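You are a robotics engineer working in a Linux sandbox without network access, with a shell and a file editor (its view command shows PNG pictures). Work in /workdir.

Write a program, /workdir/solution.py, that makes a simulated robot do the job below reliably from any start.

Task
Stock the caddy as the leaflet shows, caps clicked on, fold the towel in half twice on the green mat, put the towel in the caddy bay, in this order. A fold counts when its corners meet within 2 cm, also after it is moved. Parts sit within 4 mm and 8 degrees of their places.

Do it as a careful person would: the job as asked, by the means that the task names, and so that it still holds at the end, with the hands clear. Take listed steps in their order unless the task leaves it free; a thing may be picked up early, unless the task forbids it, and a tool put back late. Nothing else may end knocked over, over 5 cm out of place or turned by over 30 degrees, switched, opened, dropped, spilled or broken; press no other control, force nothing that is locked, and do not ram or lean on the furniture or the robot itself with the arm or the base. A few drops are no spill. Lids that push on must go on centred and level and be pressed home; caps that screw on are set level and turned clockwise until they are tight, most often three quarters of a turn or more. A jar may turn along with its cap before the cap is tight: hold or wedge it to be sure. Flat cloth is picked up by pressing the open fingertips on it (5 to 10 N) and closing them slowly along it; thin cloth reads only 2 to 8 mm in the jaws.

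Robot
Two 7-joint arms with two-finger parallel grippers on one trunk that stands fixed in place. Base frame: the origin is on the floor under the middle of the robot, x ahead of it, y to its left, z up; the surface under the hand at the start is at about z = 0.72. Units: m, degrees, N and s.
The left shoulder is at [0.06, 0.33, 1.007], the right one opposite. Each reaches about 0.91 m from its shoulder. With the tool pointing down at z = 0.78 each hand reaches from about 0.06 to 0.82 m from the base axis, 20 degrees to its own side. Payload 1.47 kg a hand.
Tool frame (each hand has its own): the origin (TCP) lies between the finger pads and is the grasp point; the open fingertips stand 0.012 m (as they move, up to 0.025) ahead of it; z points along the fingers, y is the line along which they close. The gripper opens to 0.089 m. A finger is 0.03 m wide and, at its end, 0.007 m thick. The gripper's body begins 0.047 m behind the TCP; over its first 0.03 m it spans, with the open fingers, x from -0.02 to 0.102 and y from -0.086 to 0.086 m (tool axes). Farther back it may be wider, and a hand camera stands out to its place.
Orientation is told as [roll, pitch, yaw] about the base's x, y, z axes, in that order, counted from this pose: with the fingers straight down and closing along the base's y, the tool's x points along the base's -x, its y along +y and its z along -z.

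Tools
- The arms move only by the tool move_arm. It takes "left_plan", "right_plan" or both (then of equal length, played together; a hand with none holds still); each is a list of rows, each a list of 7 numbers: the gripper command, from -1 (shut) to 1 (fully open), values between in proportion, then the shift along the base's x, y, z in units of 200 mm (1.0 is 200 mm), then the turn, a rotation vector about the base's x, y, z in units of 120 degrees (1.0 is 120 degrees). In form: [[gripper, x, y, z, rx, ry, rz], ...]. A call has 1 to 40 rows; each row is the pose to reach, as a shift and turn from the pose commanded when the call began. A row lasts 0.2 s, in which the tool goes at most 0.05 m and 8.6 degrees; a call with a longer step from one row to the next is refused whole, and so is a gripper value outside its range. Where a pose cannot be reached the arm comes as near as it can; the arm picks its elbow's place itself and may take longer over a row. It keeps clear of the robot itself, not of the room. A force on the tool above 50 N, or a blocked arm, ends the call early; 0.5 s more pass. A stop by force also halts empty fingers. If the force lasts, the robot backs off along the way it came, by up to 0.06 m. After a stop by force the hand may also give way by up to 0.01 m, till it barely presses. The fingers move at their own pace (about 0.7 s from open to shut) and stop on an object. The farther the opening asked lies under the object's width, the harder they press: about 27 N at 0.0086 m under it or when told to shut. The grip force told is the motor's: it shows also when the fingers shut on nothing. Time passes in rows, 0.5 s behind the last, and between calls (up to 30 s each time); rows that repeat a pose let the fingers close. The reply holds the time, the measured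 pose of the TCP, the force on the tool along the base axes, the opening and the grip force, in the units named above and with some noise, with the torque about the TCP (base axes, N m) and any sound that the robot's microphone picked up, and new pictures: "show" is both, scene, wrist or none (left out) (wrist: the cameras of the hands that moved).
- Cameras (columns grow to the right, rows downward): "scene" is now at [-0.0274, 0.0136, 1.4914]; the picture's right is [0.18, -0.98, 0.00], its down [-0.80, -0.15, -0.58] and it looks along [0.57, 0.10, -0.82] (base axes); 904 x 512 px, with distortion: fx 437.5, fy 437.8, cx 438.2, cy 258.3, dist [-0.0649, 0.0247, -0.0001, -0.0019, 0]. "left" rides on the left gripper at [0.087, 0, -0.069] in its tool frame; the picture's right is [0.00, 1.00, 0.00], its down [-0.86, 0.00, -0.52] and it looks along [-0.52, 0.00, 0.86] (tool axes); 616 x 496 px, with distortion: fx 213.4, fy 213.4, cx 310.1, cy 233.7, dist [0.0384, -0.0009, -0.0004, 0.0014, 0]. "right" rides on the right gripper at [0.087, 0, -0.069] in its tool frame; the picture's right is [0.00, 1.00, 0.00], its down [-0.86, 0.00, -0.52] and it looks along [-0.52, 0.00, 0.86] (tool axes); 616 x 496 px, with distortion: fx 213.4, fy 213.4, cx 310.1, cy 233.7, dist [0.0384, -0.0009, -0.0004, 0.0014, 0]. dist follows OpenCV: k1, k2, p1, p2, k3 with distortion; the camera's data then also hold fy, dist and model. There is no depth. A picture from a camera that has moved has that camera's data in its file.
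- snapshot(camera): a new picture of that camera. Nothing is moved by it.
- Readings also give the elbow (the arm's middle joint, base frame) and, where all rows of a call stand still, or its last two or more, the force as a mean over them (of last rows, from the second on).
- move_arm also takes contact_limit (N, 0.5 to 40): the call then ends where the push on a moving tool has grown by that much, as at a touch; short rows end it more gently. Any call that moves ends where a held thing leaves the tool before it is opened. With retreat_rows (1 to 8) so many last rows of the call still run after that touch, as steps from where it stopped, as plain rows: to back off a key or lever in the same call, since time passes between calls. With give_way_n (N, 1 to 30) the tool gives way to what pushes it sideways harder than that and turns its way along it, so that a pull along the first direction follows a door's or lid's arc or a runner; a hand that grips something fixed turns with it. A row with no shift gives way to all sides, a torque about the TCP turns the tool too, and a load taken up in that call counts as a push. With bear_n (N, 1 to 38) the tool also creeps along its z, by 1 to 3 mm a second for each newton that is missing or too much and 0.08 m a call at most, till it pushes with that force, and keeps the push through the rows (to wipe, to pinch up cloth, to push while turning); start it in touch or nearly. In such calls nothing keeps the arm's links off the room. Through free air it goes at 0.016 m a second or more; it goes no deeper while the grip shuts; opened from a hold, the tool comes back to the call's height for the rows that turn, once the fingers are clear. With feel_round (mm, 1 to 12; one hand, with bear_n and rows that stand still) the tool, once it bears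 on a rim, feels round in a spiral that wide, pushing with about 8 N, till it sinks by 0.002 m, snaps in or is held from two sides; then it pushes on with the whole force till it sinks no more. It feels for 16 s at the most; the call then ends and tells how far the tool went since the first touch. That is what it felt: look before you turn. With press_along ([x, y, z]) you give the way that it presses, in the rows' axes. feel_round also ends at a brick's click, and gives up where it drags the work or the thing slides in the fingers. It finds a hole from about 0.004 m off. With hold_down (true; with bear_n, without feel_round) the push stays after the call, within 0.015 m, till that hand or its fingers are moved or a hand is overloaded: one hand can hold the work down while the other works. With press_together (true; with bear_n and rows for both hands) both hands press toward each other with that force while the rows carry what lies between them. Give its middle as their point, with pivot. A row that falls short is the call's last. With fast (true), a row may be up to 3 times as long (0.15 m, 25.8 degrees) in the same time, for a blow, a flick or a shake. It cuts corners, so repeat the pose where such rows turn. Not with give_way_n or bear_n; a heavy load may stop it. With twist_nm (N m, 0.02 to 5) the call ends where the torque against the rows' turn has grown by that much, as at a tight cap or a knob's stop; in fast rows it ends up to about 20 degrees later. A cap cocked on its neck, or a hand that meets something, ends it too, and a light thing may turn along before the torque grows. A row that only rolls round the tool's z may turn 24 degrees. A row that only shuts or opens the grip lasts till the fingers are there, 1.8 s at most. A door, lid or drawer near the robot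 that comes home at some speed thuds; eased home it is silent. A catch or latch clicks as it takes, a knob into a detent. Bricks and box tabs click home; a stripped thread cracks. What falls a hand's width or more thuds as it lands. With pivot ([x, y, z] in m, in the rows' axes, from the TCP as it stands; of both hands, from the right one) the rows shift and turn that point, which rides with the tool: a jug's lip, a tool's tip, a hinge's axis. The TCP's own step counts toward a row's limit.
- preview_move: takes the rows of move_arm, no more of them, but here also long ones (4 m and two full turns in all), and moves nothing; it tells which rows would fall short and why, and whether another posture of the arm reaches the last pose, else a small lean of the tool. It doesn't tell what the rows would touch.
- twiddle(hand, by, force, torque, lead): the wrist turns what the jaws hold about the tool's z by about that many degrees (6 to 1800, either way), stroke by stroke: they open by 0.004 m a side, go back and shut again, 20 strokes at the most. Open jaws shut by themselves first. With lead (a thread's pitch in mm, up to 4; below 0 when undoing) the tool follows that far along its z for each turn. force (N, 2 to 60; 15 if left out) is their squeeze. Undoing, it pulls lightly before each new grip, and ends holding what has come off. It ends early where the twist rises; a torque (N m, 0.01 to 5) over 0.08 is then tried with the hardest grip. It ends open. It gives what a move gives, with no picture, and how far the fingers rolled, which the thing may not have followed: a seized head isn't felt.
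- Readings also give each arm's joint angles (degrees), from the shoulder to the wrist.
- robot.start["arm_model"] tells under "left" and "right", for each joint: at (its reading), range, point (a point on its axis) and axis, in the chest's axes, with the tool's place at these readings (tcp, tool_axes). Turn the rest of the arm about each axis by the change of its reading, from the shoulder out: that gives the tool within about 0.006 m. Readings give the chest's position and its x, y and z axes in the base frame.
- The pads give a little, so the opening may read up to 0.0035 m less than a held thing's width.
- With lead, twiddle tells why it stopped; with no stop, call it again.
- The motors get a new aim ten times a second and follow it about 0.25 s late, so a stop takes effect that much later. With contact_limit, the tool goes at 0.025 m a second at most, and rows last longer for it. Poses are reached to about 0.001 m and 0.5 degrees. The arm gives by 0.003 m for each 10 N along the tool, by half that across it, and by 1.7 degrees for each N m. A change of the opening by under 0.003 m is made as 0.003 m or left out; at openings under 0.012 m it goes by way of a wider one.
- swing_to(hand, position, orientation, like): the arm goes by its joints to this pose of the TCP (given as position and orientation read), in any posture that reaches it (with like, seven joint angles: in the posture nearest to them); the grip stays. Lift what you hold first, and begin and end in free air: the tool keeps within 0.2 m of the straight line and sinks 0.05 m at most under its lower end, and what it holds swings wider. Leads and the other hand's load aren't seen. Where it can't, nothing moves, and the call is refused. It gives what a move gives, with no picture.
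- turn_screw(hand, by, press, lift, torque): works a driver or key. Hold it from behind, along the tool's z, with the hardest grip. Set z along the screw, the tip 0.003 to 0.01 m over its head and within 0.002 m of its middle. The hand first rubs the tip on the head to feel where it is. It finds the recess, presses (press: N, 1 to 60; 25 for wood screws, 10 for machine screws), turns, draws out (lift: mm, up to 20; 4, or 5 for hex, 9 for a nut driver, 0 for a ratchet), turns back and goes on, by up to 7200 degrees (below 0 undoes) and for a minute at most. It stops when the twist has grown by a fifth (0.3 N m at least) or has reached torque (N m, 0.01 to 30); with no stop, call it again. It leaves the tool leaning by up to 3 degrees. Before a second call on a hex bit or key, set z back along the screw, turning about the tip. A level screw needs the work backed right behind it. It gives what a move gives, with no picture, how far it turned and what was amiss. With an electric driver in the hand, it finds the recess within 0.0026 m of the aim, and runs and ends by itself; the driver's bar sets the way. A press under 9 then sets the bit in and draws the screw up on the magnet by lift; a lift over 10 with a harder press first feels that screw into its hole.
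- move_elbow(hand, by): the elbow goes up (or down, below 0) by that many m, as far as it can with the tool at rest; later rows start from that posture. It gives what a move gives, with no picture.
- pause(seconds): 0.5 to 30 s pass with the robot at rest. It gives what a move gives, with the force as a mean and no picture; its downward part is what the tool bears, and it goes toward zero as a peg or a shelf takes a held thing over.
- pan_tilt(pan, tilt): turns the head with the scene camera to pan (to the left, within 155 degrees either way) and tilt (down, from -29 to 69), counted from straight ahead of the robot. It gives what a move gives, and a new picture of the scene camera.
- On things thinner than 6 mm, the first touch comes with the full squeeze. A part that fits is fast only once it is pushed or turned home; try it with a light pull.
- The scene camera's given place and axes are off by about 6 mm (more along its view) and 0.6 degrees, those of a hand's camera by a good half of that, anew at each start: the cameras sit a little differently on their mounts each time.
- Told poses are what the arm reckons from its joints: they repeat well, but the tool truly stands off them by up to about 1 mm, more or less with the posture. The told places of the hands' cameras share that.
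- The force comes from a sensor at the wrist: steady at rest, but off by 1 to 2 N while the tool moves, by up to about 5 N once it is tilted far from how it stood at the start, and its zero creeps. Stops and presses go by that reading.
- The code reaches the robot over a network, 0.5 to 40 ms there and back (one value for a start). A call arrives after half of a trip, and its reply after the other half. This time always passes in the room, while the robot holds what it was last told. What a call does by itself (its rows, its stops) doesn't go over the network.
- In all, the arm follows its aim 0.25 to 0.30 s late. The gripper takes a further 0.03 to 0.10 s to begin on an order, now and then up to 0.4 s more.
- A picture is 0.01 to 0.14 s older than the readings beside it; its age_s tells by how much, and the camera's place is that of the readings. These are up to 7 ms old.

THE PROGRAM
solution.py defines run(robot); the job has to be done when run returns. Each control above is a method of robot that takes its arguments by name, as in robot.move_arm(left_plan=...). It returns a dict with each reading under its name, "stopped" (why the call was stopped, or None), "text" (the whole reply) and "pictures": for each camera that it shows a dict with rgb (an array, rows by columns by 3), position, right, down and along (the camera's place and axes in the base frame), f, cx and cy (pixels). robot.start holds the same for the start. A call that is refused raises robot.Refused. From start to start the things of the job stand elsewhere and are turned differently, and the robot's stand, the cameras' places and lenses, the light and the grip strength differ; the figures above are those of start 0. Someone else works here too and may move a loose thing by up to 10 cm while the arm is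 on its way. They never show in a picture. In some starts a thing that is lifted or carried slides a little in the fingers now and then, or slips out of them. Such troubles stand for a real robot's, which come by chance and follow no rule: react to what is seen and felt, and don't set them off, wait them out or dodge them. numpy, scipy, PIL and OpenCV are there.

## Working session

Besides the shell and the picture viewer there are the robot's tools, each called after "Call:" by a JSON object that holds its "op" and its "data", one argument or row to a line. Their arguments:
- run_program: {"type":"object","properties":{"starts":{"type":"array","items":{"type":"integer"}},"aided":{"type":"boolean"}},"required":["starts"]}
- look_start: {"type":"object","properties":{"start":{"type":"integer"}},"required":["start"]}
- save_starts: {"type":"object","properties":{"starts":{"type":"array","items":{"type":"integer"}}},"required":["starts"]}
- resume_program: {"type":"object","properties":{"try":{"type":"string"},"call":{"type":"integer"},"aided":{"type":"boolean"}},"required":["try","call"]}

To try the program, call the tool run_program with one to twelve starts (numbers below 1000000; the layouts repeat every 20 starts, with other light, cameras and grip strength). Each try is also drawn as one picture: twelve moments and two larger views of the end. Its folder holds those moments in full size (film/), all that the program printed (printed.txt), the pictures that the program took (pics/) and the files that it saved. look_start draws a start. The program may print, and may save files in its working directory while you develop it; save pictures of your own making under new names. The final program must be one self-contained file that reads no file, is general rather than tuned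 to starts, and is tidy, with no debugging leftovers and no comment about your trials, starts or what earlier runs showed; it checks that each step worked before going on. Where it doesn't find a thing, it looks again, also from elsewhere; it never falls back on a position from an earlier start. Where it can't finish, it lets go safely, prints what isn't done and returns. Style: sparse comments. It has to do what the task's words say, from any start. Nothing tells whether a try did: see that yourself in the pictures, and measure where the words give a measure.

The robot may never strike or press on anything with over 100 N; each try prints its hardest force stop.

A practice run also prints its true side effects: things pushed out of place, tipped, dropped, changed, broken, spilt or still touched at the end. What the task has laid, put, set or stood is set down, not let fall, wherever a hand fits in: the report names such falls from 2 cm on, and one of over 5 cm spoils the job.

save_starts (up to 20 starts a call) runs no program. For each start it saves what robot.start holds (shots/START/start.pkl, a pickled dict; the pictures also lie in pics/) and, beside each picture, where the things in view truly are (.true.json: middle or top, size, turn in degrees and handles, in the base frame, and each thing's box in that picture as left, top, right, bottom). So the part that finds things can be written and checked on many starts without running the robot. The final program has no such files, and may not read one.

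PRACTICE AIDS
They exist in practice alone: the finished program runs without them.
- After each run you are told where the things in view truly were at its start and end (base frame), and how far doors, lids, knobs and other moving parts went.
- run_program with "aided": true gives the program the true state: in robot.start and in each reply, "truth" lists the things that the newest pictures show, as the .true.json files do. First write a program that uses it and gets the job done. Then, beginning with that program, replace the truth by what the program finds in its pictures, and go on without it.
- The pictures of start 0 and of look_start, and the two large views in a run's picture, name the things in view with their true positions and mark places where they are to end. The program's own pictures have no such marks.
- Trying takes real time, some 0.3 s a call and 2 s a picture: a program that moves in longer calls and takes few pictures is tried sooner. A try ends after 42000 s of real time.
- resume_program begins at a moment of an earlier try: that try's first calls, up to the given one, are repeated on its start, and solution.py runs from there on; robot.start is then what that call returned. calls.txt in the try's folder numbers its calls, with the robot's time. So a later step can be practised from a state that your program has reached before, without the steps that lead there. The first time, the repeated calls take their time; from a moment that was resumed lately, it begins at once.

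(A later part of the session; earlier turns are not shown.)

```bash
cd /workdir; cat src/50_cloth.py src/60_towel.py
```

```text
# ---------------------------------------------------------------- fingertip moves

TIP = 0.025
FINGER = 0.015


def gentle(poses):
    return all(np.linalg.norm(b[0] - a[0]) < 0.048 and (b[1] * a[1].inv()).magnitude() < math.radians(8.2)
               for a, b in zip(poses, poses[1:]))


class Hands:
    """Moves of the fingertips. A stance is (tip, nose, pitch, roll): the compass direction of the hand's camera
    side, how far the fingers point that way, and how far to the left of it. The hands lean further where their
    reach needs it."""

    def __init__(self, arms):
        self.arms = arms
        self.bearing, self.parked = {}, set()

    def tip(self, hand):
        pos, rot = self.arms.aim[hand]
        return pos - rot.apply(UP) * TIP

    def pose(self, hand, tip, nose, pitch, roll=0):
        rot = lean(roll, nose + 90) * attitude(nose + 180, pitch)
        return self.eased(hand, tip + rot.apply(UP) * TIP, rot)

    def eased(self, hand, pos, rot):
        tip = pos - rot.apply(UP) * TIP
        home, axis = self.arms.chain[hand].shoulder - tip, rot.apply(UP)
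        far = np.linalg.norm(home)
        least, most = np.arccos(np.clip((far ** 2 + 0.27 ** 2 - np.array([0.3, 0.695]) ** 2) / (2 * far * 0.27), -1, 0.97))
        angle = math.acos(axis @ home / far)
        rot = Rot.from_rotvec(unit(np.cross(home, axis)) * (np.clip(angle, least, most) - angle)) * rot
        return tip + rot.apply(UP) * TIP, rot

    def enter(self, hand, tip, nose, pitch=0):
        arrived = self.arms.swing(hand, *self.pose(hand, np.array(tip, float), nose, pitch))
        if arrived:
            self.bearing[hand] = (nose, pitch, 0)
            self.parked.discard(hand)
        return arrived

    def park(self, hand):
        if hand not in self.parked and self.enter(hand, [0.3, SIDES[hand] * 0.55, 1.03], 0):
            self.parked.add(hand)
        return hand in self.parked

    def go(self, ways, step=0.04, gap=None, **options):
        """Follow ways {hand: [stance, ...]} of equal length together; a stance may be cut short."""
        arms = self.arms
        rows = {h: [(*arms.aim[h], None)] for h in ways}
        last = {h: (self.tip(h), *self.bearing[h]) for h in ways}
        for goals in zip(*ways.values()):
            goals = {h: (np.array(goal[0], float), *goal[1:], *last[h][len(goal):]) for h, goal in zip(ways, goals)}
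            least = max(math.ceil(np.linalg.norm(goals[h][0] - last[h][0]) / step - 1e-6) for h in ways) or 1
            for count in range(least, least + 60):
                legs = {h: [self.pose(h, *(a + (b - a) * t for a, b in zip(last[h], goals[h])))
                            for t in np.arange(1, count + 1) / count] for h in ways}
                if all(gentle(legs[h]) and gentle([self.pose(h, *last[h]), legs[h][0]]) for h in ways):
                    break
            for h in ways:
                if not gentle([rows[h][-1], legs[h][0]]):
                    legs[h] = arms.line(h, *legs[h][0], start=rows[h][-1]) + legs[h][1:]
                rows[h] += [(*leg[:2], arms.gap[h] if gap is None else gap) for leg in legs[h]]
            last = goals
        self.bearing.update({h: last[h][1:] for h in ways})
        return arms.play({h: rows[h][1:] for h in ways}, **options)


# ---------------------------------------------------------------- the towel

LONG, SHORT = 0.36, 0.3
HOLDS = 0.0012
HIGH = 0.98
PITCH = 25
# Compass directions that suit the arms' reach: of the towel drawn out, its diagonal, its length when spread, the first crease.
TRAIL, DIAGONAL, SPREAD, CREASE = 42, 105, -15, 120
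# How two hands stand on a line from the right to the left one: each nose's turn from that line, and the pitch.
FACING = ((-180, PITCH), (0, PITCH))
HANGING = ((-180, 0), (0, 0))
AHEAD = ((-135, PITCH), (-45, PITCH))
# The same for holding the corners of a folded towel that lies to the left or right of that line, and in the bay.
TO_LEFT = ((-45, 0), (45, PITCH))
TO_RIGHT = ((45, 0), (-45, PITCH))
IN_BAY = ((45, 0), (-45, 0))


def over(point, height, nose, pitch, roll=0):
    """The stance that has the fingers' lowest corners at a height over the mat."""
    return at(point, MAT + height + FINGER * abs(toward(pitch)[1])), nose, pitch, roll


def pair(middle, height, line, span, form, roll=0):
    return {hand: over(middle + side * toward(line) * span / 2, height, line + turn, pitch, roll)
            for (hand, side), (turn, pitch) in zip(SIDES.items(), form)}


class Towel:
    def __init__(self, arms, hands, caddy, bodies):
        self.arms, self.hands, self.caddy, self.bodies = arms, hands, caddy, bodies
        self.mat, self.holding, self.folds = None, set(), 0

    def go(self, ways, **options):
        arms, hands = self.arms, self.hands
        hands.go(ways, **options)
        if any(arms.opening(hand) < HOLDS for hand in self.holding):
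            raise Missed('the towel slipped out')
        if 'contact_limit' not in options and any(np.linalg.norm(hands.tip(h) - way[-1][0]) > 0.015 for h, way in ways.items()):
            raise Missed('a hand did not get there')

    def both(self, stances, **options):
        self.go({hand: [stance[hand] for stance in stances] for hand in HANDS}, **options)

    def enter(self, stances):
        for hand, (tip, nose, pitch, _) in stances.items():
            if not self.hands.enter(hand, at(tip, HIGH), nose, pitch):
                raise Missed('a hand did not get there')

    def held(self):
        """The middle, direction and length of the line between the fingertips."""
        left, right = (self.hands.tip(hand)[:2] for hand in HANDS)
        return (left + right) / 2, heading(left - right), np.linalg.norm(left - right)

    def withdraw(self, which=HANDS):
        hands = self.hands
        busy = [hand for hand in which if hand not in hands.parked]
        if busy:
            hands.go({hand: [(at(hands.tip(hand), max(HIGH, hands.tip(hand)[2])),)] for hand in busy})
        for hand in busy[::-1] * 2:
            hands.park(hand)

    def survey(self):
        """Find the mat, and learn from its edges how the cameras are mounted."""
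        arms, hands = self.arms, self.hands
        for turn in (0, 20, -20):
            if turn:
                arms.robot.pan_tilt(pan=10 + turn, tilt=55)
            views = {'scene': [arms.look('scene')]}
            rough = spot_mat(views['scene'][0])
            if rough:
                break
        else:
            raise Failed('the mat was not found')
        for hand, side in SIDES.items():
            stances = [(at(rough.world(uv), z), side * nose, 0) for uv, z, nose in (
                ((-0.13, 0.1 * side - 0.04), HIGH, -50), ((-0.1, -0.06), 0.92, 30), ((-0.06, 0.05 * side - 0.02), HIGH, 100))]
            if hands.enter(hand, *stances[0]):
                views[hand] = [arms.look(hand)]
                for stance in stances[1:]:
                    hands.go({hand: [stance]})
                    views[hand].append(arms.look(hand))
            self.withdraw()
        self.mat, fixes = fit_mat(views, rough)
        arms.fix.update(fixes)
        log('mat', self.mat.xy.round(4), round(self.mat.yaw, 2), (self.mat.half * 2).round(4), {k: v.round(4).tolist() for k, v in fixes.items()})

    def outline(self):
        return towel_in(self.arms.look('scene'), self.mat.world([0, -0.12]), (0.3, 0.36), 0.002)

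    def unmoved(self, outline):
        """Make sure that no mat shows where the towel was."""
        view = self.arms.look('scene')
        shift = 0.008 * np.array([toward(angle) for angle in range(0, 360, 90)])
        bare = (view.sample(green_map(view), lifted(outline.points[::7, None] + shift, MAT)) > 0.5).all(1)
        if bare.mean() > 0.01:
            raise Missed('the towel was moved')

    def pinch(self, stances, gap):
        """Pinch up the cloth under the stances; True if every hand got some."""
        arms = self.arms
        press = {'bear_n': 5.5, 'press_along': [0, 0, -1]}
        self.go({hand: [stance] for hand, stance in stances.items()}, gap=gap, step=0.02)
        arms.play({hand: [(*arms.aim[hand], gap)] * 5 for hand in stances}, **press)
        arms.play({hand: [(*arms.aim[hand], rest) for rest in np.linspace(gap, 0.015, 10)[1:]] for hand in stances}, **press)
        arms.play({hand: [(arms.aim[hand][0] + 0.005 * UP, arms.aim[hand][1], rest) for rest in (0.015, 0.015, 0)]
                   for hand in stances})
        self.hands.go({hand: [(self.hands.tip(hand) + 0.02 * UP,)] for hand in stances}, step=0.015)
        self.holding |= {hand for hand in stances if arms.opening(hand) >= HOLDS}
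        log('   pinch', arms.reply['time_s'], {h: arms.opening(h) for h in stances})
        return self.holding >= set(stances)

    def let_go(self, which, gap=0.04):
        """Open, and draw the fingers back along the pinched ridge."""
        hands = self.hands
        self.holding -= set(which)
        self.arms.play({hand: [(*self.arms.aim[hand], gap)] for hand in which})
        hands.go({hand: [(hands.tip(hand) + at(-back * toward(hands.bearing[hand][0]) * (hands.bearing[hand][1] > 0 or not self.folds), up),)
                         for back, up in ((0.015, 0.012), (0.03, 0.07))] for hand in which}, step=0.02)

    def put_down(self):
        """Lay on the mat whatever the hands still hold."""
        hands = self.hands
        self.holding = {hand for hand in self.holding if self.arms.opening(hand) >= HOLDS}
        self.withdraw([hand for hand in HANDS if hand not in self.holding])
        if self.holding:
            tips = {hand: hands.tip(hand) for hand in self.holding}
            middle = np.mean(list(tips.values()), 0)
            shift = self.mat.world(np.clip(self.mat.local(middle[:2]), -0.13, 0.13)) - middle[:2]
            if np.linalg.norm(shift) > 0.03:
                hands.go({hand: [(at(tip, 1.05),), (at(tip[:2] + shift, 1.05),)] for hand, tip in tips.items()})
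            for z, options in ((min(middle[2], MAT + 0.08), {}), (MAT + 0.025, {'contact_limit': 6})):
                hands.go({hand: [(at(hands.tip(hand), z),)] for hand in tips}, **options)
            self.let_go(list(tips))

    # Spreading

    def stance_at(self, hand, tip, height, inset=0.02, skew=0):
        """The stance at a tip of the towel; a skew of 180 has the hand upright, with its camera outside the cloth."""
        point, inward = tip
        outward = heading(point - self.arms.chain[hand].shoulder[:2])
        if skew == 180:
            return over(point + (inset - 0.007) * toward(inward), height, outward + wrap(inward + skew - outward), 0)
        nose = outward + np.clip(wrap(inward + skew - outward), -135, 135)
        return over(point + inset * toward(inward + skew / 3) + FINGER * toward(nose), height, nose, PITCH)

    def scoop(self, hand, tip, skew=0, square=False):
        """Pinch a tip of the towel, (point, direction of the cloth), after a close look; square keeps that direction."""
        if hand in self.hands.parked:
            point, *bearing = self.stance_at(hand, tip, 0, 0, skew)
            self.enter({hand: (point + [0, 0.1 * SIDES[hand], 0], *bearing)})
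        gap = 0.07 if skew == 180 else 0.06
        self.go({hand: [self.stance_at(hand, tip, 0.12, 0, skew)]}, gap=gap)
        for inset in (0.02, 0.025, 0.03):
            self.go({hand: [self.stance_at(hand, tip, 0.05, 0, skew)]}, gap=gap)
            seen = towel_in(self.arms.look(hand), tip[0], 0.045, 0.001).tip(tip[1] + skew * (not square))
            seen = (seen[0], tip[1]) if square else seen
            log('  scoop', hand, seen[0].round(3), round(seen[1]), 'from', tip[0].round(3), round(tip[1]), nearest(seen[0]))
            if np.linalg.norm(seen[0] - tip[0]) > 0.04:
                raise Missed('the towel is not where it was')
            self.go({hand: [self.stance_at(hand, seen, 0.04, inset, skew)]})
            if self.pinch({hand: self.stance_at(hand, seen, 0.004, inset, skew)}, gap):
                return
        raise Missed('the fingers caught no cloth')

    def loose_tip(self, outline):
        """The sharpest tip of the heap that the left hand has room to take."""
        def cost(tip):
            pos, rot = self.hands.pose('left', *self.stance_at('left', tip, 0.01))
            room = room_for(pos + np.vstack(hand_points(0.06)) @ tool_axes(rot).T, self.bodies, self.caddy)
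            return abs(outline.angle(tip[0]) - 80) + 0.2 * abs(wrap(tip[1])) + 1000 * (room < 0.015)

        return min((outline.tip(inward) for inward in range(-120, 121, 15)), key=cost)

    def trail(self):
        """Let the towel hang from the left hand, and draw it out on the mat; returns the tip that hung lowest."""
        hands = self.hands
        start, way = self.mat.world([-0.225, -0.2]), toward(TRAIL)
        self.go({'left': [(at(hands.tip('left'), HIGH), hands.bearing['left'][0], 0), over(start, 0.47, -120, 0)]})
        corners(self.arms)
        self.go({'left': [over(start + s * way, height, -120, 0) for s, height in ((0.04, 0.42), (0.4, 0.17), (0.53, 0.025))]}, step=0.03)
        return towel_in(self.arms.look('scene'), start + 0.2 * way, 0.25, 0.002).tip(TRAIL)

    def stretch(self, middle, height, line, most, form, limit):
        """Draw the hands apart until the cloth between them is taut; returns the span that leaves it just slack."""
        self.both([pair(middle, height, line, most, form)], step=0.005, contact_limit=limit)
        log('   span', round(self.held()[2], 3), [self.arms.opening(h) for h in HANDS])
        return self.held()[2] - 0.002 * limit

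    def opposite_corners(self, outline):
        """Take two opposite corners: the tip that hangs lowest is a corner, and from that one the opposite corner."""
        tip = self.loose_tip(outline)
        for turn in range(4):
            self.scoop('left', tip)
            tip = self.trail()
            log('  tail', round(np.linalg.norm(tip[0] - self.hands.tip('left')[:2]), 3), round(tip[1]), nearest(tip[0]))
            if turn and np.linalg.norm(tip[0] - self.hands.tip('left')[:2]) > 0.38:
                return self.scoop('right', tip)
            self.let_go(['left'])
            self.go({'left': [(at(self.hands.tip('left'), MAT + 0.16),)]})
        raise Missed('no corner of the towel came free')

    def short_edge(self):
        """Lay the towel down folded along its diagonal, and move one hand to the free corner that lies on top."""
        end, way = self.mat.world([0.04, 0.04]), toward(DIAGONAL - 90)
        middle, line, span = self.held()
        span = min(span, 0.38)
        self.both([pair(middle, 0.17, line, span, HANGING), pair(end - 0.26 * way, 0.28, DIAGONAL, span, HANGING)])
        span = self.stretch(end - 0.26 * way, 0.28, DIAGONAL, 0.46, HANGING, 3)
        self.both([pair(end - s * way, height, DIAGONAL, span, HANGING) for s, height in
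                   ((0.28, 0.24), (0.24, 0.2), (0.14, 0.15), (0.06, 0.09), (0, 0.018))], step=0.03)
        view = self.arms.look('scene')
        outline = towel_in(view, end - 0.17 * way, 0.13, 0.002)
        tips = {hand: outline.tip(DIAGONAL - 90 + 25 * side) for hand, side in SIDES.items()}
        middle = (tips['left'][0] + tips['right'][0]) / 2 + 0.05 * way
        seams = {hand: seam(view, middle, heading(self.hands.tip(hand)[:2] - tips[hand][0])) for hand in HANDS}
        tip = tips['right' if seams['right'] > 0.9 * seams['left'] else 'left']
        hand = max(HANDS, key=lambda hand: np.linalg.norm(self.hands.tip(hand)[:2] - tip[0]))
        log('  seams', {h: round(1000 * float(v)) for h, v in seams.items()}, hand, [nearest(t[0]) for t in tips.values()])
        self.let_go([hand])
        self.scoop(hand, tip, -30 * SIDES[hand])

    def lay_out(self):
        """Let the towel hang from the ends of a short edge, and lay it out toward the robot."""
        end, way = self.mat.world([-0.165, 0.045]), toward(SPREAD)
        middle, line, span = self.held()
        span = min(span, 0.24)
        self.both([pair(middle + 0.06 * way, 0.17, line, span, AHEAD), pair(end + 0.31 * way, 0.38, SPREAD + 90, span, AHEAD)], step=0.03)
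        span = self.stretch(end + 0.31 * way, 0.38, SPREAD + 90, 0.35, AHEAD, 1.5)
        corners(self.arms)
        self.both([pair(end + s * way, height, SPREAD + 90, span, AHEAD) for s, height in
                   ((0.34, 0.34), (0.32, 0.295), (0.24, 0.235), (0.14, 0.155), (0.04, 0.06), (0, 0.01))], step=0.03)
        self.let_go(HANDS, 0.03)

    # Folding

    def fold_once(self, quad):
        """Pinch the middles of the long edges, so that the halves hang together, and lay them down."""
        left, right = (corner + unit(near - corner) * (LONG / 2 + 0.002) for corner, near in zip(quad.front, quad.back))
        middle, line, span = (left + right) / 2, heading(left - right), np.linalg.norm(left - right) - 0.014 - 2 * FINGER
        gap = GAP()
        self.enter(pair(middle, 0, line, span + 0.06, FACING))
        self.both([pair(middle, 0.04, line, span, FACING)], gap=gap)
        self.unmoved(quad.outline)
        if not self.pinch(pair(middle, 0.004, line, span, FACING), gap):
            raise Missed('the fingers caught no cloth')
        way = toward(CREASE - 90)
        start = self.mat.world([-0.045, -0.005]) - 0.105 * way
        self.both([pair(middle, 0.115, line, span, FACING), pair(start - 0.015 * way, 0.2, CREASE, span, FACING)], step=0.03)
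        span = self.stretch(start - 0.015 * way, 0.2, CREASE, SHORT, FACING, 1.5)
        corners(self.arms)
        self.both([pair(start + s * way, height, CREASE, span, FACING) for s, height in
                   ((0, 0.154), (0.03, 0.129), (0.165, 0.019), (0.175, 0.007))], step=0.02)
        self.let_go(HANDS, 0.022)
        self.crease = start + 0.175 * way

    def pat(self, hand, stance):
        arms, (point, *bearing) = self.arms, stance
        self.go({hand: [(point + rise * UP, *bearing) for rise in (0.05, 0.015)]}, gap=0, step=0.02)
        arms.play({hand: [(*arms.aim[hand], 0)] * 10}, bear_n=12, press_along=[0, 0, -1])
        self.hands.go({hand: [(point + 0.06 * UP,)]}, step=0.02)

    def fold_twice(self, quad):
        """Lay the corners at one end of the strip onto those at the other, turning the hands with the cloth."""
        axis = quad.axis
        self.scoop('right', (quad.back[0], axis - 45), square=True)
        self.scoop('left', (quad.back[1], axis + 45), 180, square=True)
        spread_of(self.arms, 'scooped')
        goal = towel_in(self.arms.look('scene'), quad.front[0], 0.05, 0.001).tip(axis - 135)[0]
        log('  goal', goal.round(3), quad.front[0].round(3), nearest(goal))
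        (middle, line, span), hands = self.held(), self.hands
        log('  held', round(line), round(span, 3))
        first = {hand: (hands.tip(hand), *hands.bearing[hand][:2]) for hand in HANDS}
        right = goal + 0.028 * toward(axis - 135)
        last = {'left': right + (span - 0.008) * toward(axis - 90 - 8), 'right': right}
        radius = np.linalg.norm(right - first['right'][0][:2]) / 2
        self.both([{hand: over(tip[:2] + (last[hand] - tip[:2]) * (1 - toward(angle)[0]) / 2, 0.012 + 0.9 * radius * toward(angle)[1],
                               nose + SIDES[hand] * np.clip(0.75 * (angle - 30), 0, 90), pitch) for hand, (tip, nose, pitch) in first.items()}
                   for angle in range(20, 181, 20)], step=0.02)
        spread_of(self.arms, 'placed', 'right')
        self.let_go(HANDS, 0.03)
        spread_of(self.arms, 'free', 'right')
        self.withdraw(['left'])
        self.pat('right', over(goal + 0.018 * toward(axis - 135), 0, hands.bearing['right'][0], 0))
        spread_of(self.arms, 'patted', 'right')

    def carry(self, quad):
        """Take the folded towel by its loose corners and the corner beside them, and lay it in the bay."""
        axis = quad.axis
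        self.scoop('right', (quad.front[0], axis - 135), square=True)
        self.scoop('left', (quad.front[1], axis + 135), 180, square=True)
        spread_of(self.arms, 'scooped', 'right')
        middle, line, span = self.held()
        log('  held', round(line), round(span, 3))
        across = (self.caddy.yaw + 90) % 180
        way = toward(across - 90)
        end = self.caddy.world(BAY) - 0.05 * way + 0.005 * toward(across)
        self.both([pair(middle + s * toward(axis + 180), height, axis - 90, span, TO_RIGHT) for s, height in ((0.03, 0.1), (0.05, 0.2))]
                  + [pair(end + 0.12 * way + s * toward(across), height, across, span, IN_BAY) for s, height in ((0.1, 0.2), (0, 0.18))], step=0.03)
        spread_of(self.arms, 'hang')
        self.both([pair(end + s * way, height, across, span, IN_BAY) for s, height in
                   ((0.135, 0.14), (0.11, 0.112), (0.06, 0.07), (0.02, 0.03), (0, 0.012))], step=0.015)
        spread_of(self.arms, 'laid', 'right')
        self.let_go(HANDS, 0.03)
        spread_of(self.arms, 'free', 'right')
        self.both([pair(end + 0.02 * way, 0.26, across, span + 0.04, IN_BAY)])

    def advance(self):
        """Do what the towel needs next; True once it is in the bay."""
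        outline = self.outline()
        strip, flat = outline.quad(CREASE, 0.004 * self.folds), outline.quad(SPREAD, 0)
        log('STEP', self.arms.reply['time_s'], 'folds', self.folds)
        folded(self.folds)
        if self.folds == 2 and strip.fits((0.135, 0.17), (0.16, 0.205)):
            self.carry(strip)
            return True
        if self.folds == 1 and strip.fits((0.265, 0.32), (0.16, 0.2)):
            self.fold_twice(strip)
            self.folds = 2
            return False
        self.folds = 0
        if flat.fits((0.305, 0.38), (0.25, 0.315), 0.05, 0.035) and flat.sides[3] > 0.28:
            self.fold_once(flat)
            self.folds = 1
            return False
        self.opposite_corners(outline)
        self.short_edge()
        self.lay_out()
        return False

    def stow(self):
        self.survey()
        for _ in range(ROUNDS):
            try:
                if self.advance():
                    return self.withdraw()
            except (Missed, self.arms.robot.Refused) as reason:
                print(f'Looking again: {reason}.')
                log('MISSED', self.arms.reply['time_s'], reason)
                self.put_down()
            self.withdraw()
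        raise Failed('the towel could not be folded and laid in the bay')


ROUNDS = 9
GAP = lambda: 0.05
```

```bash
cd /workdir; cat src/40_mat.py dev/harness.py dev/common.py dev/dbg.py dev/e35.py
```

```text
# ---------------------------------------------------------------- the mat and the towel in pictures

class Mat:
    def __init__(self, x, y, yaw, depth, width):
        self.xy, self.yaw, self.half = np.array([x, y], float), float(yaw), np.array([depth, width]) / 2

    def world(self, uv):
        return self.xy + np.asarray(uv, float) @ turn2(self.yaw).T

    def local(self, xy):
        return (np.asarray(xy, float) - self.xy) @ turn2(self.yaw)


def channels(view):
    return cv2.split(cv2.GaussianBlur(view.rgb.astype(np.float32), (0, 0), 0.7) + 1)


def green_map(view):
    r, g, b = channels(view)
    return ramp(g / r, 1.15, 1.3) * ramp(g / b, 0.9, 1.0) * ramp(g, 15, 25)


def yellow_map(view):
    r, g, b = channels(view)
    return ramp(b / np.minimum(r, g), 0.62, 0.42) * ramp(g / r, 1.3, 1.15) * ramp(g / r, 0.55, 0.62) * ramp(g, 20, 30)


def largest_patch(mask):
    labels, count = ndimage.label(mask)
    return labels == 1 + np.bincount(labels.ravel(), minlength=2)[1:].argmax() if count else mask


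def spot_mat(view):
    """The mat's rough place in a picture of the table, or None."""
    grid = level_grid((0.6, 0.2), (0.4, 0.6), 0.004, MAT)
    green = largest_patch(ndimage.binary_opening(view.sample(green_map(view), grid) > 0.5, iterations=3))
    if green.sum() * 0.004 ** 2 < 0.05:
        return None
    centre, size, angle = cv2.minAreaRect(grid[green][:, :2].astype(np.float32))
    quarter = round(angle / 90)
    return Mat(*centre, angle - 90 * quarter, *(size[::-1] if quarter % 2 else size))


def mat_rims(view, mat, reach):
    """Pixels on the mat's edges, each with its edge's outward normal in the mat's axes."""
    grey, green = log_grey(view), green_map(view)
    offsets = np.linspace(-reach, reach, 25)
    pixels, normals = [], []
    for normal in np.array([(1, 0), (0, 1), (-1, 0), (0, -1)]):
        line = (normal + np.linspace(-0.95, 0.95, 40)[:, None] * normal[::-1]) * mat.half
        inner, outer = (view.sample(grey, lifted(mat.world(line[:, None] + (offsets + d)[:, None] * normal), MAT), 9)
                        for d in (-0.001, 0.001))
        offset, strength = peak_offsets(np.exp(outer) - np.exp(inner), offsets)
        rim = line + offset[:, None] * normal
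        keep = (strength > 12) & (outer.max(1) < 8) & (view.sample(green, lifted(mat.world(rim - 0.006 * normal), MAT)) > 0.5)
        rim = view.project(lifted(mat.world(rim), MAT))
        keep &= in_sight(view, rim)
        pixels.append(rim[keep])
        normals.append(np.tile(normal, (keep.sum(), 1)))
    return np.vstack(pixels), np.vstack(normals)


def fit_mat(views, mat):
    """Refine the mat and the mounting errors of the cameras in views {camera: [view, ...]} together."""
    prior = np.concatenate([[*mat.xy, mat.yaw, *(2 * mat.half)], *(seen[0].fix for seen in views.values())])
    spread = np.array([0.03, 0.03, 5, 0.03, 0.03] + [0.005, 0.005, 0.005, 0.009, 0.009, 0.009] * len(views))

    def unpack(values):
        return Mat(*values[:5]), [view.with_fix(fix) for fix, seen in zip(values[5:].reshape(-1, 6), views.values())
                                  for view in seen]

    def misfit(values, rims):
        mat, fixed = unpack(values)
        errors = [(mat.local(view.on_level(pixels, MAT)[:, :2]) * normals).sum(1) - np.abs(normals) @ mat.half
                  for view, (pixels, normals) in zip(fixed, rims) if len(pixels)]
        return np.concatenate([*errors, (values - prior) / spread * 0.001])

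    state = prior
    for reach in (0.03, 0.012, 0.005, 0.003):
        mat, fixed = unpack(state)
        rims = [mat_rims(view, mat, reach) for view in fixed]
        state = optimize.least_squares(misfit, state, args=(rims,), loss='cauchy', f_scale=reach / 4, x_scale=spread,
                                       max_nfev=15).x
    return Mat(*state[:5]), dict(zip(views, state[5:].reshape(-1, 6)))


def towel_in(view, centre, half, cell, z=MAT + 0.002):
    grid = level_grid(centre, half, cell, z)
    mask = (view.sample(yellow_map(view), grid) > 0.5) & in_sight(view, view.project(grid))
    return Outline(grid[largest_patch(ndimage.binary_opening(mask))][:, :2], cell, view.pos - z * UP)


class Outline:
    """The points of a level that the towel covers, as seen from eye (with its height over that level)."""

    def __init__(self, points, cell, eye):
        if len(points) * cell ** 2 < 2e-4:
            raise Missed('the towel is not where it was')
        self.points, self.cell, self.eye = points, cell, eye
        self.area = len(points) * cell ** 2

    def near(self, point, radius):
        return self.points[np.linalg.norm(self.points - point, axis=1) < radius]

    def angle(self, tip):
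        """The angle that the cloth fills round a point."""
        return 360 * len(self.near(tip, 0.04)) * self.cell ** 2 / (math.pi * 0.04 ** 2)

    def tip(self, inward):
        """The outermost point against a compass direction, and the direction in which the cloth lies from it."""
        points = self.points
        for _ in range(2):
            depth = points @ toward(inward)
            tip = points[depth < depth.min() + 0.004].mean(0)
            tip += toward(inward) * (depth.min() - tip @ toward(inward))
            points = self.near(tip, 0.045)
            inward += np.clip(wrap(heading(points.mean(0) - tip) - inward), -20, 20) if len(points) else 0
        return tip, inward

    def quad(self, axis, thick):
        """The figure of four straight edges that fits a towel so thick, lying roughly along a compass direction."""
        axis += (cv2.minAreaRect(self.points.astype(np.float32))[2] - axis + 45) % 90 - 45
        lines = []
        for normal in (axis + turn for turn in (0, 90, 180, 270)):
            out, along = (self.points @ turn2(normal)).T
            bins = np.linspace(*(along.min() + np.ptp(along) * np.array([0.12, 0.88])), 13)
            rim = [out[(along >= a) & (along < b)].max(initial=out.min()) for a, b in zip(bins, bins[1:])]
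            slope, offset = stats.siegelslopes(rim, (bins[1:] + bins[:-1]) / 2)
            offset -= thick * max(0, offset + slope * bins[6] - self.eye[:2] @ toward(normal)) / self.eye[2]
            lines.append((*(toward(normal) - np.clip(slope, -0.5, 0.5) * toward(normal + 90)),
                          offset + (slope - np.clip(slope, -0.5, 0.5)) * bins[6]))
        return Quad(np.array([np.linalg.solve(both[:, :2], both[:, 2]) for both in np.stack([lines, np.roll(lines, -1, 0)], 1)]), self)


class Quad:
    """Corners in the order front left, back left, back right, front right; the front is along the axis."""

    def __init__(self, corners, outline):
        self.corners, self.outline = corners, outline
        self.sides = np.linalg.norm(corners - np.roll(corners, -1, 0), axis=1)
        self.front, self.back = corners[[0, 3]], corners[[1, 2]]
        self.axis = heading(self.front.mean(0) - self.back.mean(0))

    def fits(self, lengths, widths, most_skew=0.035, most_gap=0.025):
        """Whether it is a rectangle with its sides in these ranges, filled to its corners."""
        skew = np.ptp(np.linalg.norm(self.corners[:2] - self.corners[2:], axis=1))
        gaps = [np.linalg.norm(self.outline.points - corner, axis=1).min() for corner in self.corners]
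        filled = self.outline.area / max(cv2.contourArea(self.corners.astype(np.float32)), 1e-6)
        log('   quad', self.corners.round(3).tolist(), 'sides', self.sides.round(3), 'skew %.3f' % skew, 'gaps', np.round(gaps, 3), 'filled %.3f' % filled)
        return (all(low < side < high for side, (low, high) in zip(self.sides, (lengths, widths) * 2))
                and skew < most_skew and max(gaps) < most_gap and abs(filled - 1.02) < 0.08)


def seam(view, centre, direction):
    """How plainly an edge that lies on more cloth runs in about a compass direction near a point."""
    grey, yellow, best = np.log(view.rgb[..., :2].astype(np.float32).mean(2) + 6), yellow_map(view), 0.0
    for angle in direction + np.arange(-18, 19, 2):
        grid = lifted(centre + level_grid((0, 0), 0.11, 0.0015, 0)[..., :2] @ turn2(angle).T, MAT + 0.003)
        inside = ndimage.minimum_filter(view.sample(yellow, grid) > 0.5, (41, 11), mode='constant')
        shade = ndimage.uniform_filter1d(view.sample(grey, grid), 41, axis=0)
        best = max(best, (np.minimum(np.roll(shade, 2, 1), np.roll(shade, -2, 1)) - shade)[inside].max(initial=0))
    return best
# kinematic clearances of the towel steps in all layouts: harness.py [NAME=value ...] [layouts]
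import sys; sys.path.insert(0,'/workdir/dev')
exec(open('/workdir/dev/lib.py').read())
from scipy.spatial import cKDTree
for n in 'log corners spread_of folded brief'.split(): globals()[n]=lambda *a,**k: None
nearest=lambda p:''
import time
args=[a for a in sys.argv[1:] if '=' not in a]
for a in sys.argv[1:]:
    if '=' in a: exec(a)
L=pickle.load(open('/workdir/tmp/layouts.pkl','rb'))
S=pickle.load(open('/workdir/shots/0/start.pkl','rb'))
class Robot:
    class Refused(Exception): pass
    def __init__(s): s.start=S; s.r=dict(S,stopped=None); s.rows=[]; s.taut=None
    def state(s): return {h:(np.array(s.r[h+'_position']),Rot.from_euler('xyz',s.r[h+'_orientation'],degrees=True),s.r[h+'_opening']) for h in HANDS}
    def snapshot(s,camera): return {'pictures':{camera:S['pictures'][camera]}}
    def swing_to(s,hand,position,orientation,like=None):
        s.r=dict(s.r,text=''); s.r[hand+'_position']=position; s.r[hand+'_orientation']=orientation; s.rows.append(s.state()); s.r['time_s']+=3; return s.r
    def move_arm(s,**kw):
        s0=s.state(); n=max(len(kw.get(h+'_plan',[])) for h in HANDS); s.r=dict(s.r,text='',stopped=None); s.r['time_s']+=0.5+0.2*n
        for h in HANDS:
            if h+'_plan' in kw:
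                P=np.array(kw[h+'_plan']); assert 1<=len(P)<=40 and np.abs(P[:,0]).max()<=1
                Q=np.vstack([np.zeros(7),P]); assert np.linalg.norm(np.diff(Q[:,1:4],axis=0),axis=1).max()<=0.25001
                R=Rot.from_rotvec(np.radians(Q[:,4:]*120)); assert np.degrees((R[1:]*R[:-1].inv()).magnitude()).max()<=8.6
        for i in range(n):
            for h in HANDS:
                if h+'_plan' in kw:
                    p=np.array(kw[h+'_plan'][i])
                    s.r[h+'_position']=(s0[h][0]+p[1:4]*0.2).tolist()
                    s.r[h+'_orientation']=(Rot.from_rotvec(np.radians(p[4:]*120))*s0[h][1]).as_euler('xyz',degrees=True).tolist()
                    s.r[h+'_opening']=max(0.003,(p[0]+1)/2*0.089)
            if i%2==0 or i==n-1: s.rows.append(s.state())
            if 'contact_limit' in kw and 'left_plan' in kw and 'right_plan' in kw and s.taut:
                st=s.state(); tips=[st[h][0]-st[h][1].apply(UP)*TIP for h in HANDS]
                if np.linalg.norm(tips[0]-tips[1])>s.taut[0]: s.taut.pop(0); s.r['stopped']='x'; break
        return s.r
def rect(c,size,yaw):
    g=level_grid((0,0),np.array(size)/2,0.002,0)[...,:2].reshape(-1,2)
    return Outline(np.array(c)+g@turn2(yaw).T,0.002,np.array([0,0,.77]))
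def wedge(tip,nose):
    return rect(tip+0.05*2**.5*toward(nose),(.1,.1),nose+45)
WHERE={}
def judge(A,rows,bodies,caddy):
    WHERE.clear()
    worst=dict(hand=1,arm=1,part=1,caddy=1,j7=0,j4=180,ik=0,j6=0,tiltl=0,tiltr=0)
    for st in rows:
        sk,cl={},{}
        for h,(pos,rot,gap) in st.items():
            j=A.chain[h].posture(pos,rot,0,bent=10)
            cl[h]=pos+np.vstack(hand_points(gap))@tool_axes(rot).T
            worst['tilt'+h[0]]=max(worst['tilt'+h[0]],math.degrees(np.linalg.norm(split(rot)[0])))
            if j is None: worst['ik']+=1; WHERE['ik']=h[0]+str(((pos-at(m.xy,MAT))*100).round().astype(int).tolist()); continue
            p=A.chain[h].forward(np.radians(j))[2]; pts=[p[0],p[3],p[4],p[6],pos+rot.apply(UP)*0.12]
            sk[h]=np.vstack([np.linspace(a,b,10) for a,b in zip(pts,pts[1:])])
            worst['j7']=max(worst['j7'],abs(j[6])); worst['j4']=min(worst['j4'],j[3]); worst['j6']=max(worst['j6'],abs(j[5]-40))
            full=cl[h]; tip=pos-rot.apply(UP)*TIP-at(m.xy,MAT); tag=h[0]+str((tip*100).round().astype(int).tolist()).replace(' ','')
            v=min(*(body_distance(full,b).min() for b in bodies),*(body_distance(sk[h][:31],b).min()-0.06 for b in bodies))
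            if v<worst['part']: worst['part']=v; WHERE['part']=tag
            uv=caddy.local(full[:,:2]); outside=np.linalg.norm(np.maximum(np.abs(uv)-CADDY_HALF,0),axis=-1); inside=np.clip((BAY_HALF-np.abs(uv-BAY)).min(-1),0,1)
            v=np.hypot(outside+inside,np.maximum(full[:,2]-CADDY_TOP,0)).min()
            if v<worst['caddy']: worst['caddy']=v; WHERE['caddy']=tag
        worst['hand']=min(worst['hand'],cKDTree(cl['left']).query(cl['right'])[0].min())
        if len(sk)==2: worst['arm']=min(worst['arm'],cKDTree(sk['left']).query(sk['right'])[0].min())
    return worst
def show(k,name,w,t):
    print(f"{k:2d} {name:7s} t{t:3.0f}",' '.join(f"{n} {v*1000:4.0f}" for n,v in w.items() if n in('hand','arm','part','caddy')),' '.join(f"{n} {v:3.0f}" for n,v in w.items() if n not in('hand','arm','part','caddy')),*(f'{n}@{v}' for n,v in WHERE.items() if n=='ik' or w[n]<0.03))
STEPS=globals().get('STEPS','open,openl,once,twice,carry').split(',')
for k in [int(a) for a in args] or (0,2,6,9,10,14,17):
    r=Robot(); A=Arms(r); H=Hands(A); caddy=Caddy(*L[k]['caddy'])
    s=Stocker.__new__(Stocker); s.caddy,s.bodies=caddy,{}
    for n in ORDER: s.bodies[n]=s.seat(n)
    bodies=list(s.bodies.values())
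    T=Towel(A,H,caddy,bodies); m=T.mat=Mat(*L[k]['mat'],0,.46,.40); T.unmoved=lambda o:None
    for h in HANDS: H.park(h)
    def towel_in(view,centre,half,cell,z=0):
        if cell==0.001: return wedge(centre,LAST)
        return QUEUE.pop(0)()
    _s=Towel.scoop
    def scoop(hand,tip,skew=0,square=False):
        globals()['LAST']=tip[1]; _s(T,hand,tip,skew,square); globals()['LAST']=CREASE-135
    T.scoop=scoop
    def apex():
        c=(H.tip('right')[:2]+H.tip('left')[:2])/2+.21*toward(DIAGONAL+90)
        return Outline(np.vstack([wedge(c+s*.04*toward(DIAGONAL),DIAGONAL-90-5*s).points for s in (-1,1)]),.002,np.array([0,0,.77]))
    tail=lambda:wedge(m.world([-.225,-.2])+.1*toward(42),42)
    def whole(hand):
        sc=[0.05*(hand=='left'),0.05*(hand=='right')]
        globals()['seam']=lambda *a: sc.pop(0)
        T.opposite_corners(rect(m.world([-.03,0.03]),(.2,.2),30)); T.short_edge(); T.lay_out()
    FLAT=m.world([-.165,.045])+.15*toward(SPREAD)
    def smooth():
        tips=T.free_edge(rect(FLAT,(.36,.3),SPREAD))
        for hand in HANDS[::-1]: T.scoop(hand,tips[hand])
        T.lay_out()
    sc=m.world(globals().get('STRIP',[-0.055,-0.01]))
    for name,taut,queue,f in (('open',[.43,.25],[tail]*3+[apex],lambda:whole('right')),('openl',[.43,.25],[tail]*3+[apex],lambda:whole('left')),
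        ('once',[.26],[],lambda:T.fold_once(rect(FLAT,(.36,.3),SPREAD).quad(SPREAD,0))),
        ('twice',[],[],lambda:T.fold_twice(rect(sc,(.3,.18),CREASE).quad(CREASE,0))),
        ('carry',[],[],lambda:T.carry(rect(sc+.075*toward(CREASE),(.15,.18),CREASE).quad(CREASE,0)))):
        if name not in STEPS: continue
        r.rows=[]; r.taut=taut; QUEUE=queue; t0=r.r['time_s']
        try: f(); T.withdraw()
        except Missed as e: print('MISSED',e); T.holding=set(); T.withdraw()
        show(k,name,judge(A,r.rows,bodies,caddy),r.r['time_s']-t0)

import traceback, os
_advance = Towel.advance
STATES = []
def _adv(self):
    STATES.append(dict(t=self.arms.reply['time_s'], mat=[*self.mat.xy, self.mat.yaw, *(2 * self.mat.half)], caddy=[*self.caddy.xy, self.caddy.yaw],
                       fix={k: v.tolist() for k, v in self.arms.fix.items()}, folds=self.folds))
    pickle.dump(STATES, open('states.pkl', 'wb'))
    return _advance(self)
Towel.advance = _adv
def coin(n=2): return os.urandom(1)[0] % n
def towel_only(robot):
    a = Arms(robot); H = Hands(a)
    H.park('left')
    S = Stocker(a, H)
    S.survey()
    T = truth(robot.start); bodies = []
    for n, t in T.items():
        if n in NAMES: bodies.append(Body(NAMES[n], at(t['centre'], TABLE)))
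    log('STOCKED', a.reply['time_s'])
    a.move('right', at(a.aim['right'][0], 1.0), gap=FULL)
    H.park('right')
    try:
        Towel(a, H, S.caddy, bodies).stow()
    except Failed as e:
        log('FAILED', e)
    except Exception:
        log(traceback.format_exc()); print('CRASH in towel')
    a.look('scene'); log('END', a.reply['time_s']); folded(2)

# ---- dev only
import pickle, time
def note(a, h, tag=''):
    r = a.reply
    keep = [l[:170] for l in r['text'].split('\n') if not l.startswith(('left_', 'right_', 'chest', 'head', 'time', 'left joints', 'right joints', 'stopped in row'))]
    log(tag, "t", r['time_s'], f"{r[h + '_position']} {r[h + '_orientation']} F{r[h + '_force']} o{r[h + '_opening']} g{r[h + '_grip_force']} q{[round(v) for v in r[h + '_joint angles']]}", 'STOP' if r['stopped'] else '', keep or '')
def truth(r):
    return {t['name']: t for t in r.get('truth', [])}
def tw(r):
    t = truth(r).get('towel')
    if t:
        c = np.array(t['own_corners'])
        log("   towel", t['own_corners'], 'open', t['lies_open'], 'top', t['top_z'], 'sides', np.round(np.linalg.norm(c - np.roll(c, 1, 0), axis=1), 3))
        return c
def brief(a, h, tag):
    r = a.reply
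    log(f"{tag} {h[0]} t{r['time_s']} z{r[h+'_position'][2]} F{r[h+'_force']} o{r[h+'_opening']} g{r[h+'_grip_force']}", [l[:110] for l in r['text'].split('\n') if not l.startswith(('left_', 'right_', 'chest', 'head', 'time', 'left joints', 'right joints', 'stops so'))] or '')
def park(a, h):
    a.swing(h, np.array([0.3, a.chain[h].side * 0.55, 1.05]), attitude(180))
def corners(a, cam='scene'):
    return tw(a.robot.snapshot(camera=cam))
MODEL = {'left': {'at': [31.41, -6.32, -2.9, 120.87, -0.37, 65.41, -151.31], 'range': [[-175.0, 175.0], [-116.0, 118.0], [-175.0, 175.0], [-3.0, 181.0], [-175.0, 175.0], [-95.0, 178.0], [-175.0, 175.0]], 'point': [[0.06, 0.33, 0.0], [0.06, 0.33, 0.0], [0.0325, 0.3468, 0.2912], [0.0783, 0.3219, 0.297], [0.3801, 0.1574, 0.2251], [0.3801, 0.1574, 0.2251], [0.4469, 0.1209, 0.1281]], 'axis': [[0.0, 0.0, -1.0], [0.5212, 0.8534, 0.0], [0.0939, -0.0573, -0.9939], [0.4777, 0.8785, -0.0056], [-0.7979, 0.4365, 0.4157], [0.48, 0.8773, 0.0002], [-0.0005, 0.0, 1.0]], 'slides': [False, False, False, False, False, False, False], 'tcp': [0.4469, 0.1209, -0.0217], 'tool_axes': [[-1.0, 0.0, -0.0005], [0.0, 1.0, 0.0], [0.0005, 0.0, -1.0]]}, 'right': {'at': [80.16, -31.32, -48.12, 124.14, -23.24, 78.9, -138.75], 'range': [[-175.0, 175.0], [-116.0, 118.0], [-175.0, 175.0], [-3.0, 181.0], [-175.0, 175.0], [-95.0, 178.0], [-175.0, 175.0]], 'point': [[0.06, -0.33, 0.0], [0.06, -0.33, 0.0], [0.034, -0.4801, 0.2503], [0.0776, -0.4573, 0.2685], [0.3607, -0.2496, 0.2726], [0.3607, -0.2496, 0.2726], [0.4179, -0.1995, 0.1756]], 'axis': [[0.0, 0.0, 1.0], [-0.9853, 0.171, 0.0], [-0.0889, -0.5122, 0.8543], [-0.5489, 0.7408, 0.3871], [0.7378, 0.6471, -0.1922], [-0.6594, 0.7518, -0.0002], [0.0003, 0.0, -1.0]], 'slides': [False, False, False, False, False, False, False],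 'tcp': [0.4179, -0.1995, 0.0258], 'tool_axes': [[-1.0, -0.0001, -0.0003], [-0.0001, 1.0, 0.0], [0.0003, 0.0, -1.0]]}}
LOG = []
def log(*args):
    with open('log.txt', 'a') as f: print(*args, file=f)
def resumed(robot):
    robot.start.setdefault('arm_model', MODEL)
    a = Arms(robot)
    for h in HANDS:
        a.gap[h] = 0 if a.opening(h) < 0.012 else a.opening(h)
    return a
def hands_resumed(a):
    H = Hands(a)
    for h in HANDS:
        r = a.aim[h][1]; nose = wrap(split(r)[1] + 180)
        f = lambda v: (r.inv() * lean(v[2], v[0] + 90) * attitude(v[0] + 180, v[1])).as_rotvec()
        H.bearing[h] = tuple(optimize.least_squares(f, [nose, 0, 0]).x.round(1))
    return H

_play = Arms.play
def _logged(self, ways, **options):
    ok = _play(self, ways, **options)
    if not ok and 'as much as was asked' not in self.reply['text'] or 'thud' in self.reply['text']: log('   !!', self.reply['time_s'], [l[:200] for l in self.reply['text'].split('\n') if not l.startswith(('left_', 'right_', 'chest', 'head', 'time', 'left joints', 'right joints', 'stops so'))], [[round(v) for v in self.reply[h + '_joint angles']] for h in ways])
    return ok
Arms.play = _logged
_swing = Arms.swing
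def _swung(self, hand, pos, rot):
    ok = _swing(self, hand, pos, rot)
    if not ok: log('   !! swing failed', hand, np.round(pos, 3), rot.as_euler('xyz', degrees=True).round())
    return ok
Arms.swing = _swung

NAMES={'air duster can':'can','wipes pot':'pot','blue spray bottle':'blue bottle','green spray bottle':'green bottle','swab tube':'swab tube','keyboard brush':'brush','label remover bottle':'remover','blue spray cap':'blue cap','green spray cap':'green cap','red spray cap':'red cap','teal pot lid':'lid'}
TRUE = {}
SHOTS = []
def _look(self, camera):
    r = dict(self.robot.snapshot(camera=camera), time_s=self.reply.get('time_s', 0))
    for n, t in truth(r).items():
        n = NAMES.get(n, n); old = TRUE.get(n)
        if old and 'centre' in t and n != 'towel' and np.linalg.norm(np.subtract(t['centre'], old['centre'])) > 0.004 and n != TRUE.get('held'):
            log('  ## MOVED', n, old['centre'], '->', t['centre'], 'tilt', t.get('tilt'), 'yaw', old['yaw'], t['yaw'], 'between', old['t'], r['time_s'])
        TRUE[n] = dict(t, t=r['time_s'])
    TRUE['now'] = r['time_s']
    p = r['pictures'][camera]
    SHOTS.append(dict(camera=camera, t=r['time_s'], fix=self.fix[camera].copy(), truth=truth(r), gap=self.opening(camera) if camera in HANDS else None,
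                      pose={h: (self.pose(h)[0], self.pose(h)[1].as_matrix()) for h in HANDS}))
    pickle.dump(SHOTS, open('shots.pkl', 'wb'))
    return View(p, self.fix[camera], self.opening(camera) if camera in HANDS else None)
Arms.look = _look
def off(body):
    t = TRUE.get(body.name)
    if not t: return 'no truth'
    e = (body.point(body.shape.height / 2) - t['centre']) * 1000
    return f"[{e[0]:.1f} {e[1]:.1f} {e[2]:.1f} tilt {t['tilt']}{'' if t['t'] == TRUE['now'] else ' OLD'}]"

_pick = Stocker.pick
def _picked(self, body, *args):
    TRUE['held'] = None
    _pick(self, body, *args)
    TRUE['held'] = body.name
Stocker.pick = _picked

def spread_of(a, tag, cam='scene'):
    t = truth(a.robot.snapshot(camera=cam)).get('towel')
    if not t: return log(tag, 'no towel')
    c = np.array(t['own_corners']); d = c[:, None] - c[None]
    log(tag, 'mean', c.mean(0).round(3), 'rel', ((c - c.mean(0)) * 1000).round().astype(int).tolist(), 'max xy %.0f 3d %.0f' % (1000 * np.linalg.norm(d[..., :2], axis=2).max(), 1000 * np.linalg.norm(d, axis=2).max()), 'open', t['lies_open'], 'top', t['top_z'], 'o', a.opening('left'), a.opening('right'))
    return c
def start2(robot):
    a = resumed(robot); T = Towel(a); H = T.hands = hands_resumed(a)
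    T.mat = Mat(0.5603, 0.2494, 0, 0.46, 0.40)
    a.fix.update(scene=np.array([0.0047, -0.0034, 0.0051, -0.0057, -0.0015, -0.0062]), left=np.array([0.0003, -0.0017, -0.0097, -0.0023, 0.006, 0.0031]), right=np.array([-0.0016, -0.0012, 0.0016, 0.0023, -0.0071, 0.0023]))
    return a, T, H

def own():
    t = TRUE.get('towel')
    return np.array(t['own_corners']) if t else None
def nearest(p):
    c = own()
    if c is None: return ''
    d = np.linalg.norm(c[:, :2] - p, axis=1); return f'true corner {d.argmin()} at {1000 * d.min():.0f} z {c[d.argmin(), 2]}'
def folded(folds):
    c = own()
    if c is None: return
    d = 1000 * np.linalg.norm(c[:, None] - c[None], axis=2)
    log('   true', c.round(3).tolist(), 'open', TRUE['towel']['lies_open'], 'top', TRUE['towel']['top_z'], 'DIST', np.sort(d[np.triu_indices(4, 1)]).round().astype(int).tolist())
def stocked(caddy):
    s = Stocker.__new__(Stocker); s.caddy, s.bodies = caddy, {}
    for n in ORDER: s.bodies[n] = s.seat(n)
    return list(s.bodies.values())

T0 = {}
def advance(self):
    outline = self.outline()
    strip, flat = outline.quad(CREASE, 0.004 * self.folds), outline.quad(SPREAD, 0)
    log('STEP', self.arms.reply['time_s'], 'folds', self.folds)
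    STATES.append(dict(t=self.arms.reply['time_s'], mat=[*self.mat.xy, self.mat.yaw, *(2 * self.mat.half)], caddy=[*self.caddy.xy, self.caddy.yaw],
                       fix={k: v.tolist() for k, v in self.arms.fix.items()}, folds=self.folds))
    pickle.dump(STATES, open('states.pkl', 'wb'))
    folded(self.folds)
    spent = self.arms.reply['time_s'] - T0.setdefault('t', self.arms.reply['time_s'])
    if spent > 400: raise Failed('time')
    if self.folds == 2 and strip.fits((0.12, 0.19), (0.15, 0.22), .06, .04):
        self.carry(strip)
        return True
    if self.folds == 1 and strip.fits((0.25, 0.33), (0.15, 0.215), .05, .035):
        self.fold_twice(strip)
        self.folds = 2
        return False
    self.folds = 0
    if flat.fits((0.305, 0.38), (0.25, 0.315), 0.05, 0.035) and flat.sides[3] > 0.28:
        self.fold_once(flat)
        self.folds = 1
        return False
    if spent > 200: raise Failed('time')
    self.opposite_corners(outline)
    self.short_edge()
    self.lay_out()
    return False
Towel.advance = advance

def run(robot):
    a = Arms(robot); H = Hands(a)
    H.park('left')
    S = Stocker(a, H)
    try:
        S.stock()
    except Failed as e:
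        print('FAILED', e); log('FAILED', e)
    except Exception:
        log(traceback.format_exc()); print('CRASH in stock')
    log('STOCKED', a.reply['time_s'])
    a.move('right', at(a.aim['right'][0], 1.0), gap=FULL)
    H.park('right')
    try:
        if a.reply['time_s'] < 600: Towel(a, H, S.caddy, list(S.bodies.values())).stow()
    except Failed as e:
        log('FAILED', e)
    except Exception:
        log(traceback.format_exc()); print('CRASH in towel')
    a.look('scene'); log('END', a.reply['time_s']); folded(2)
```

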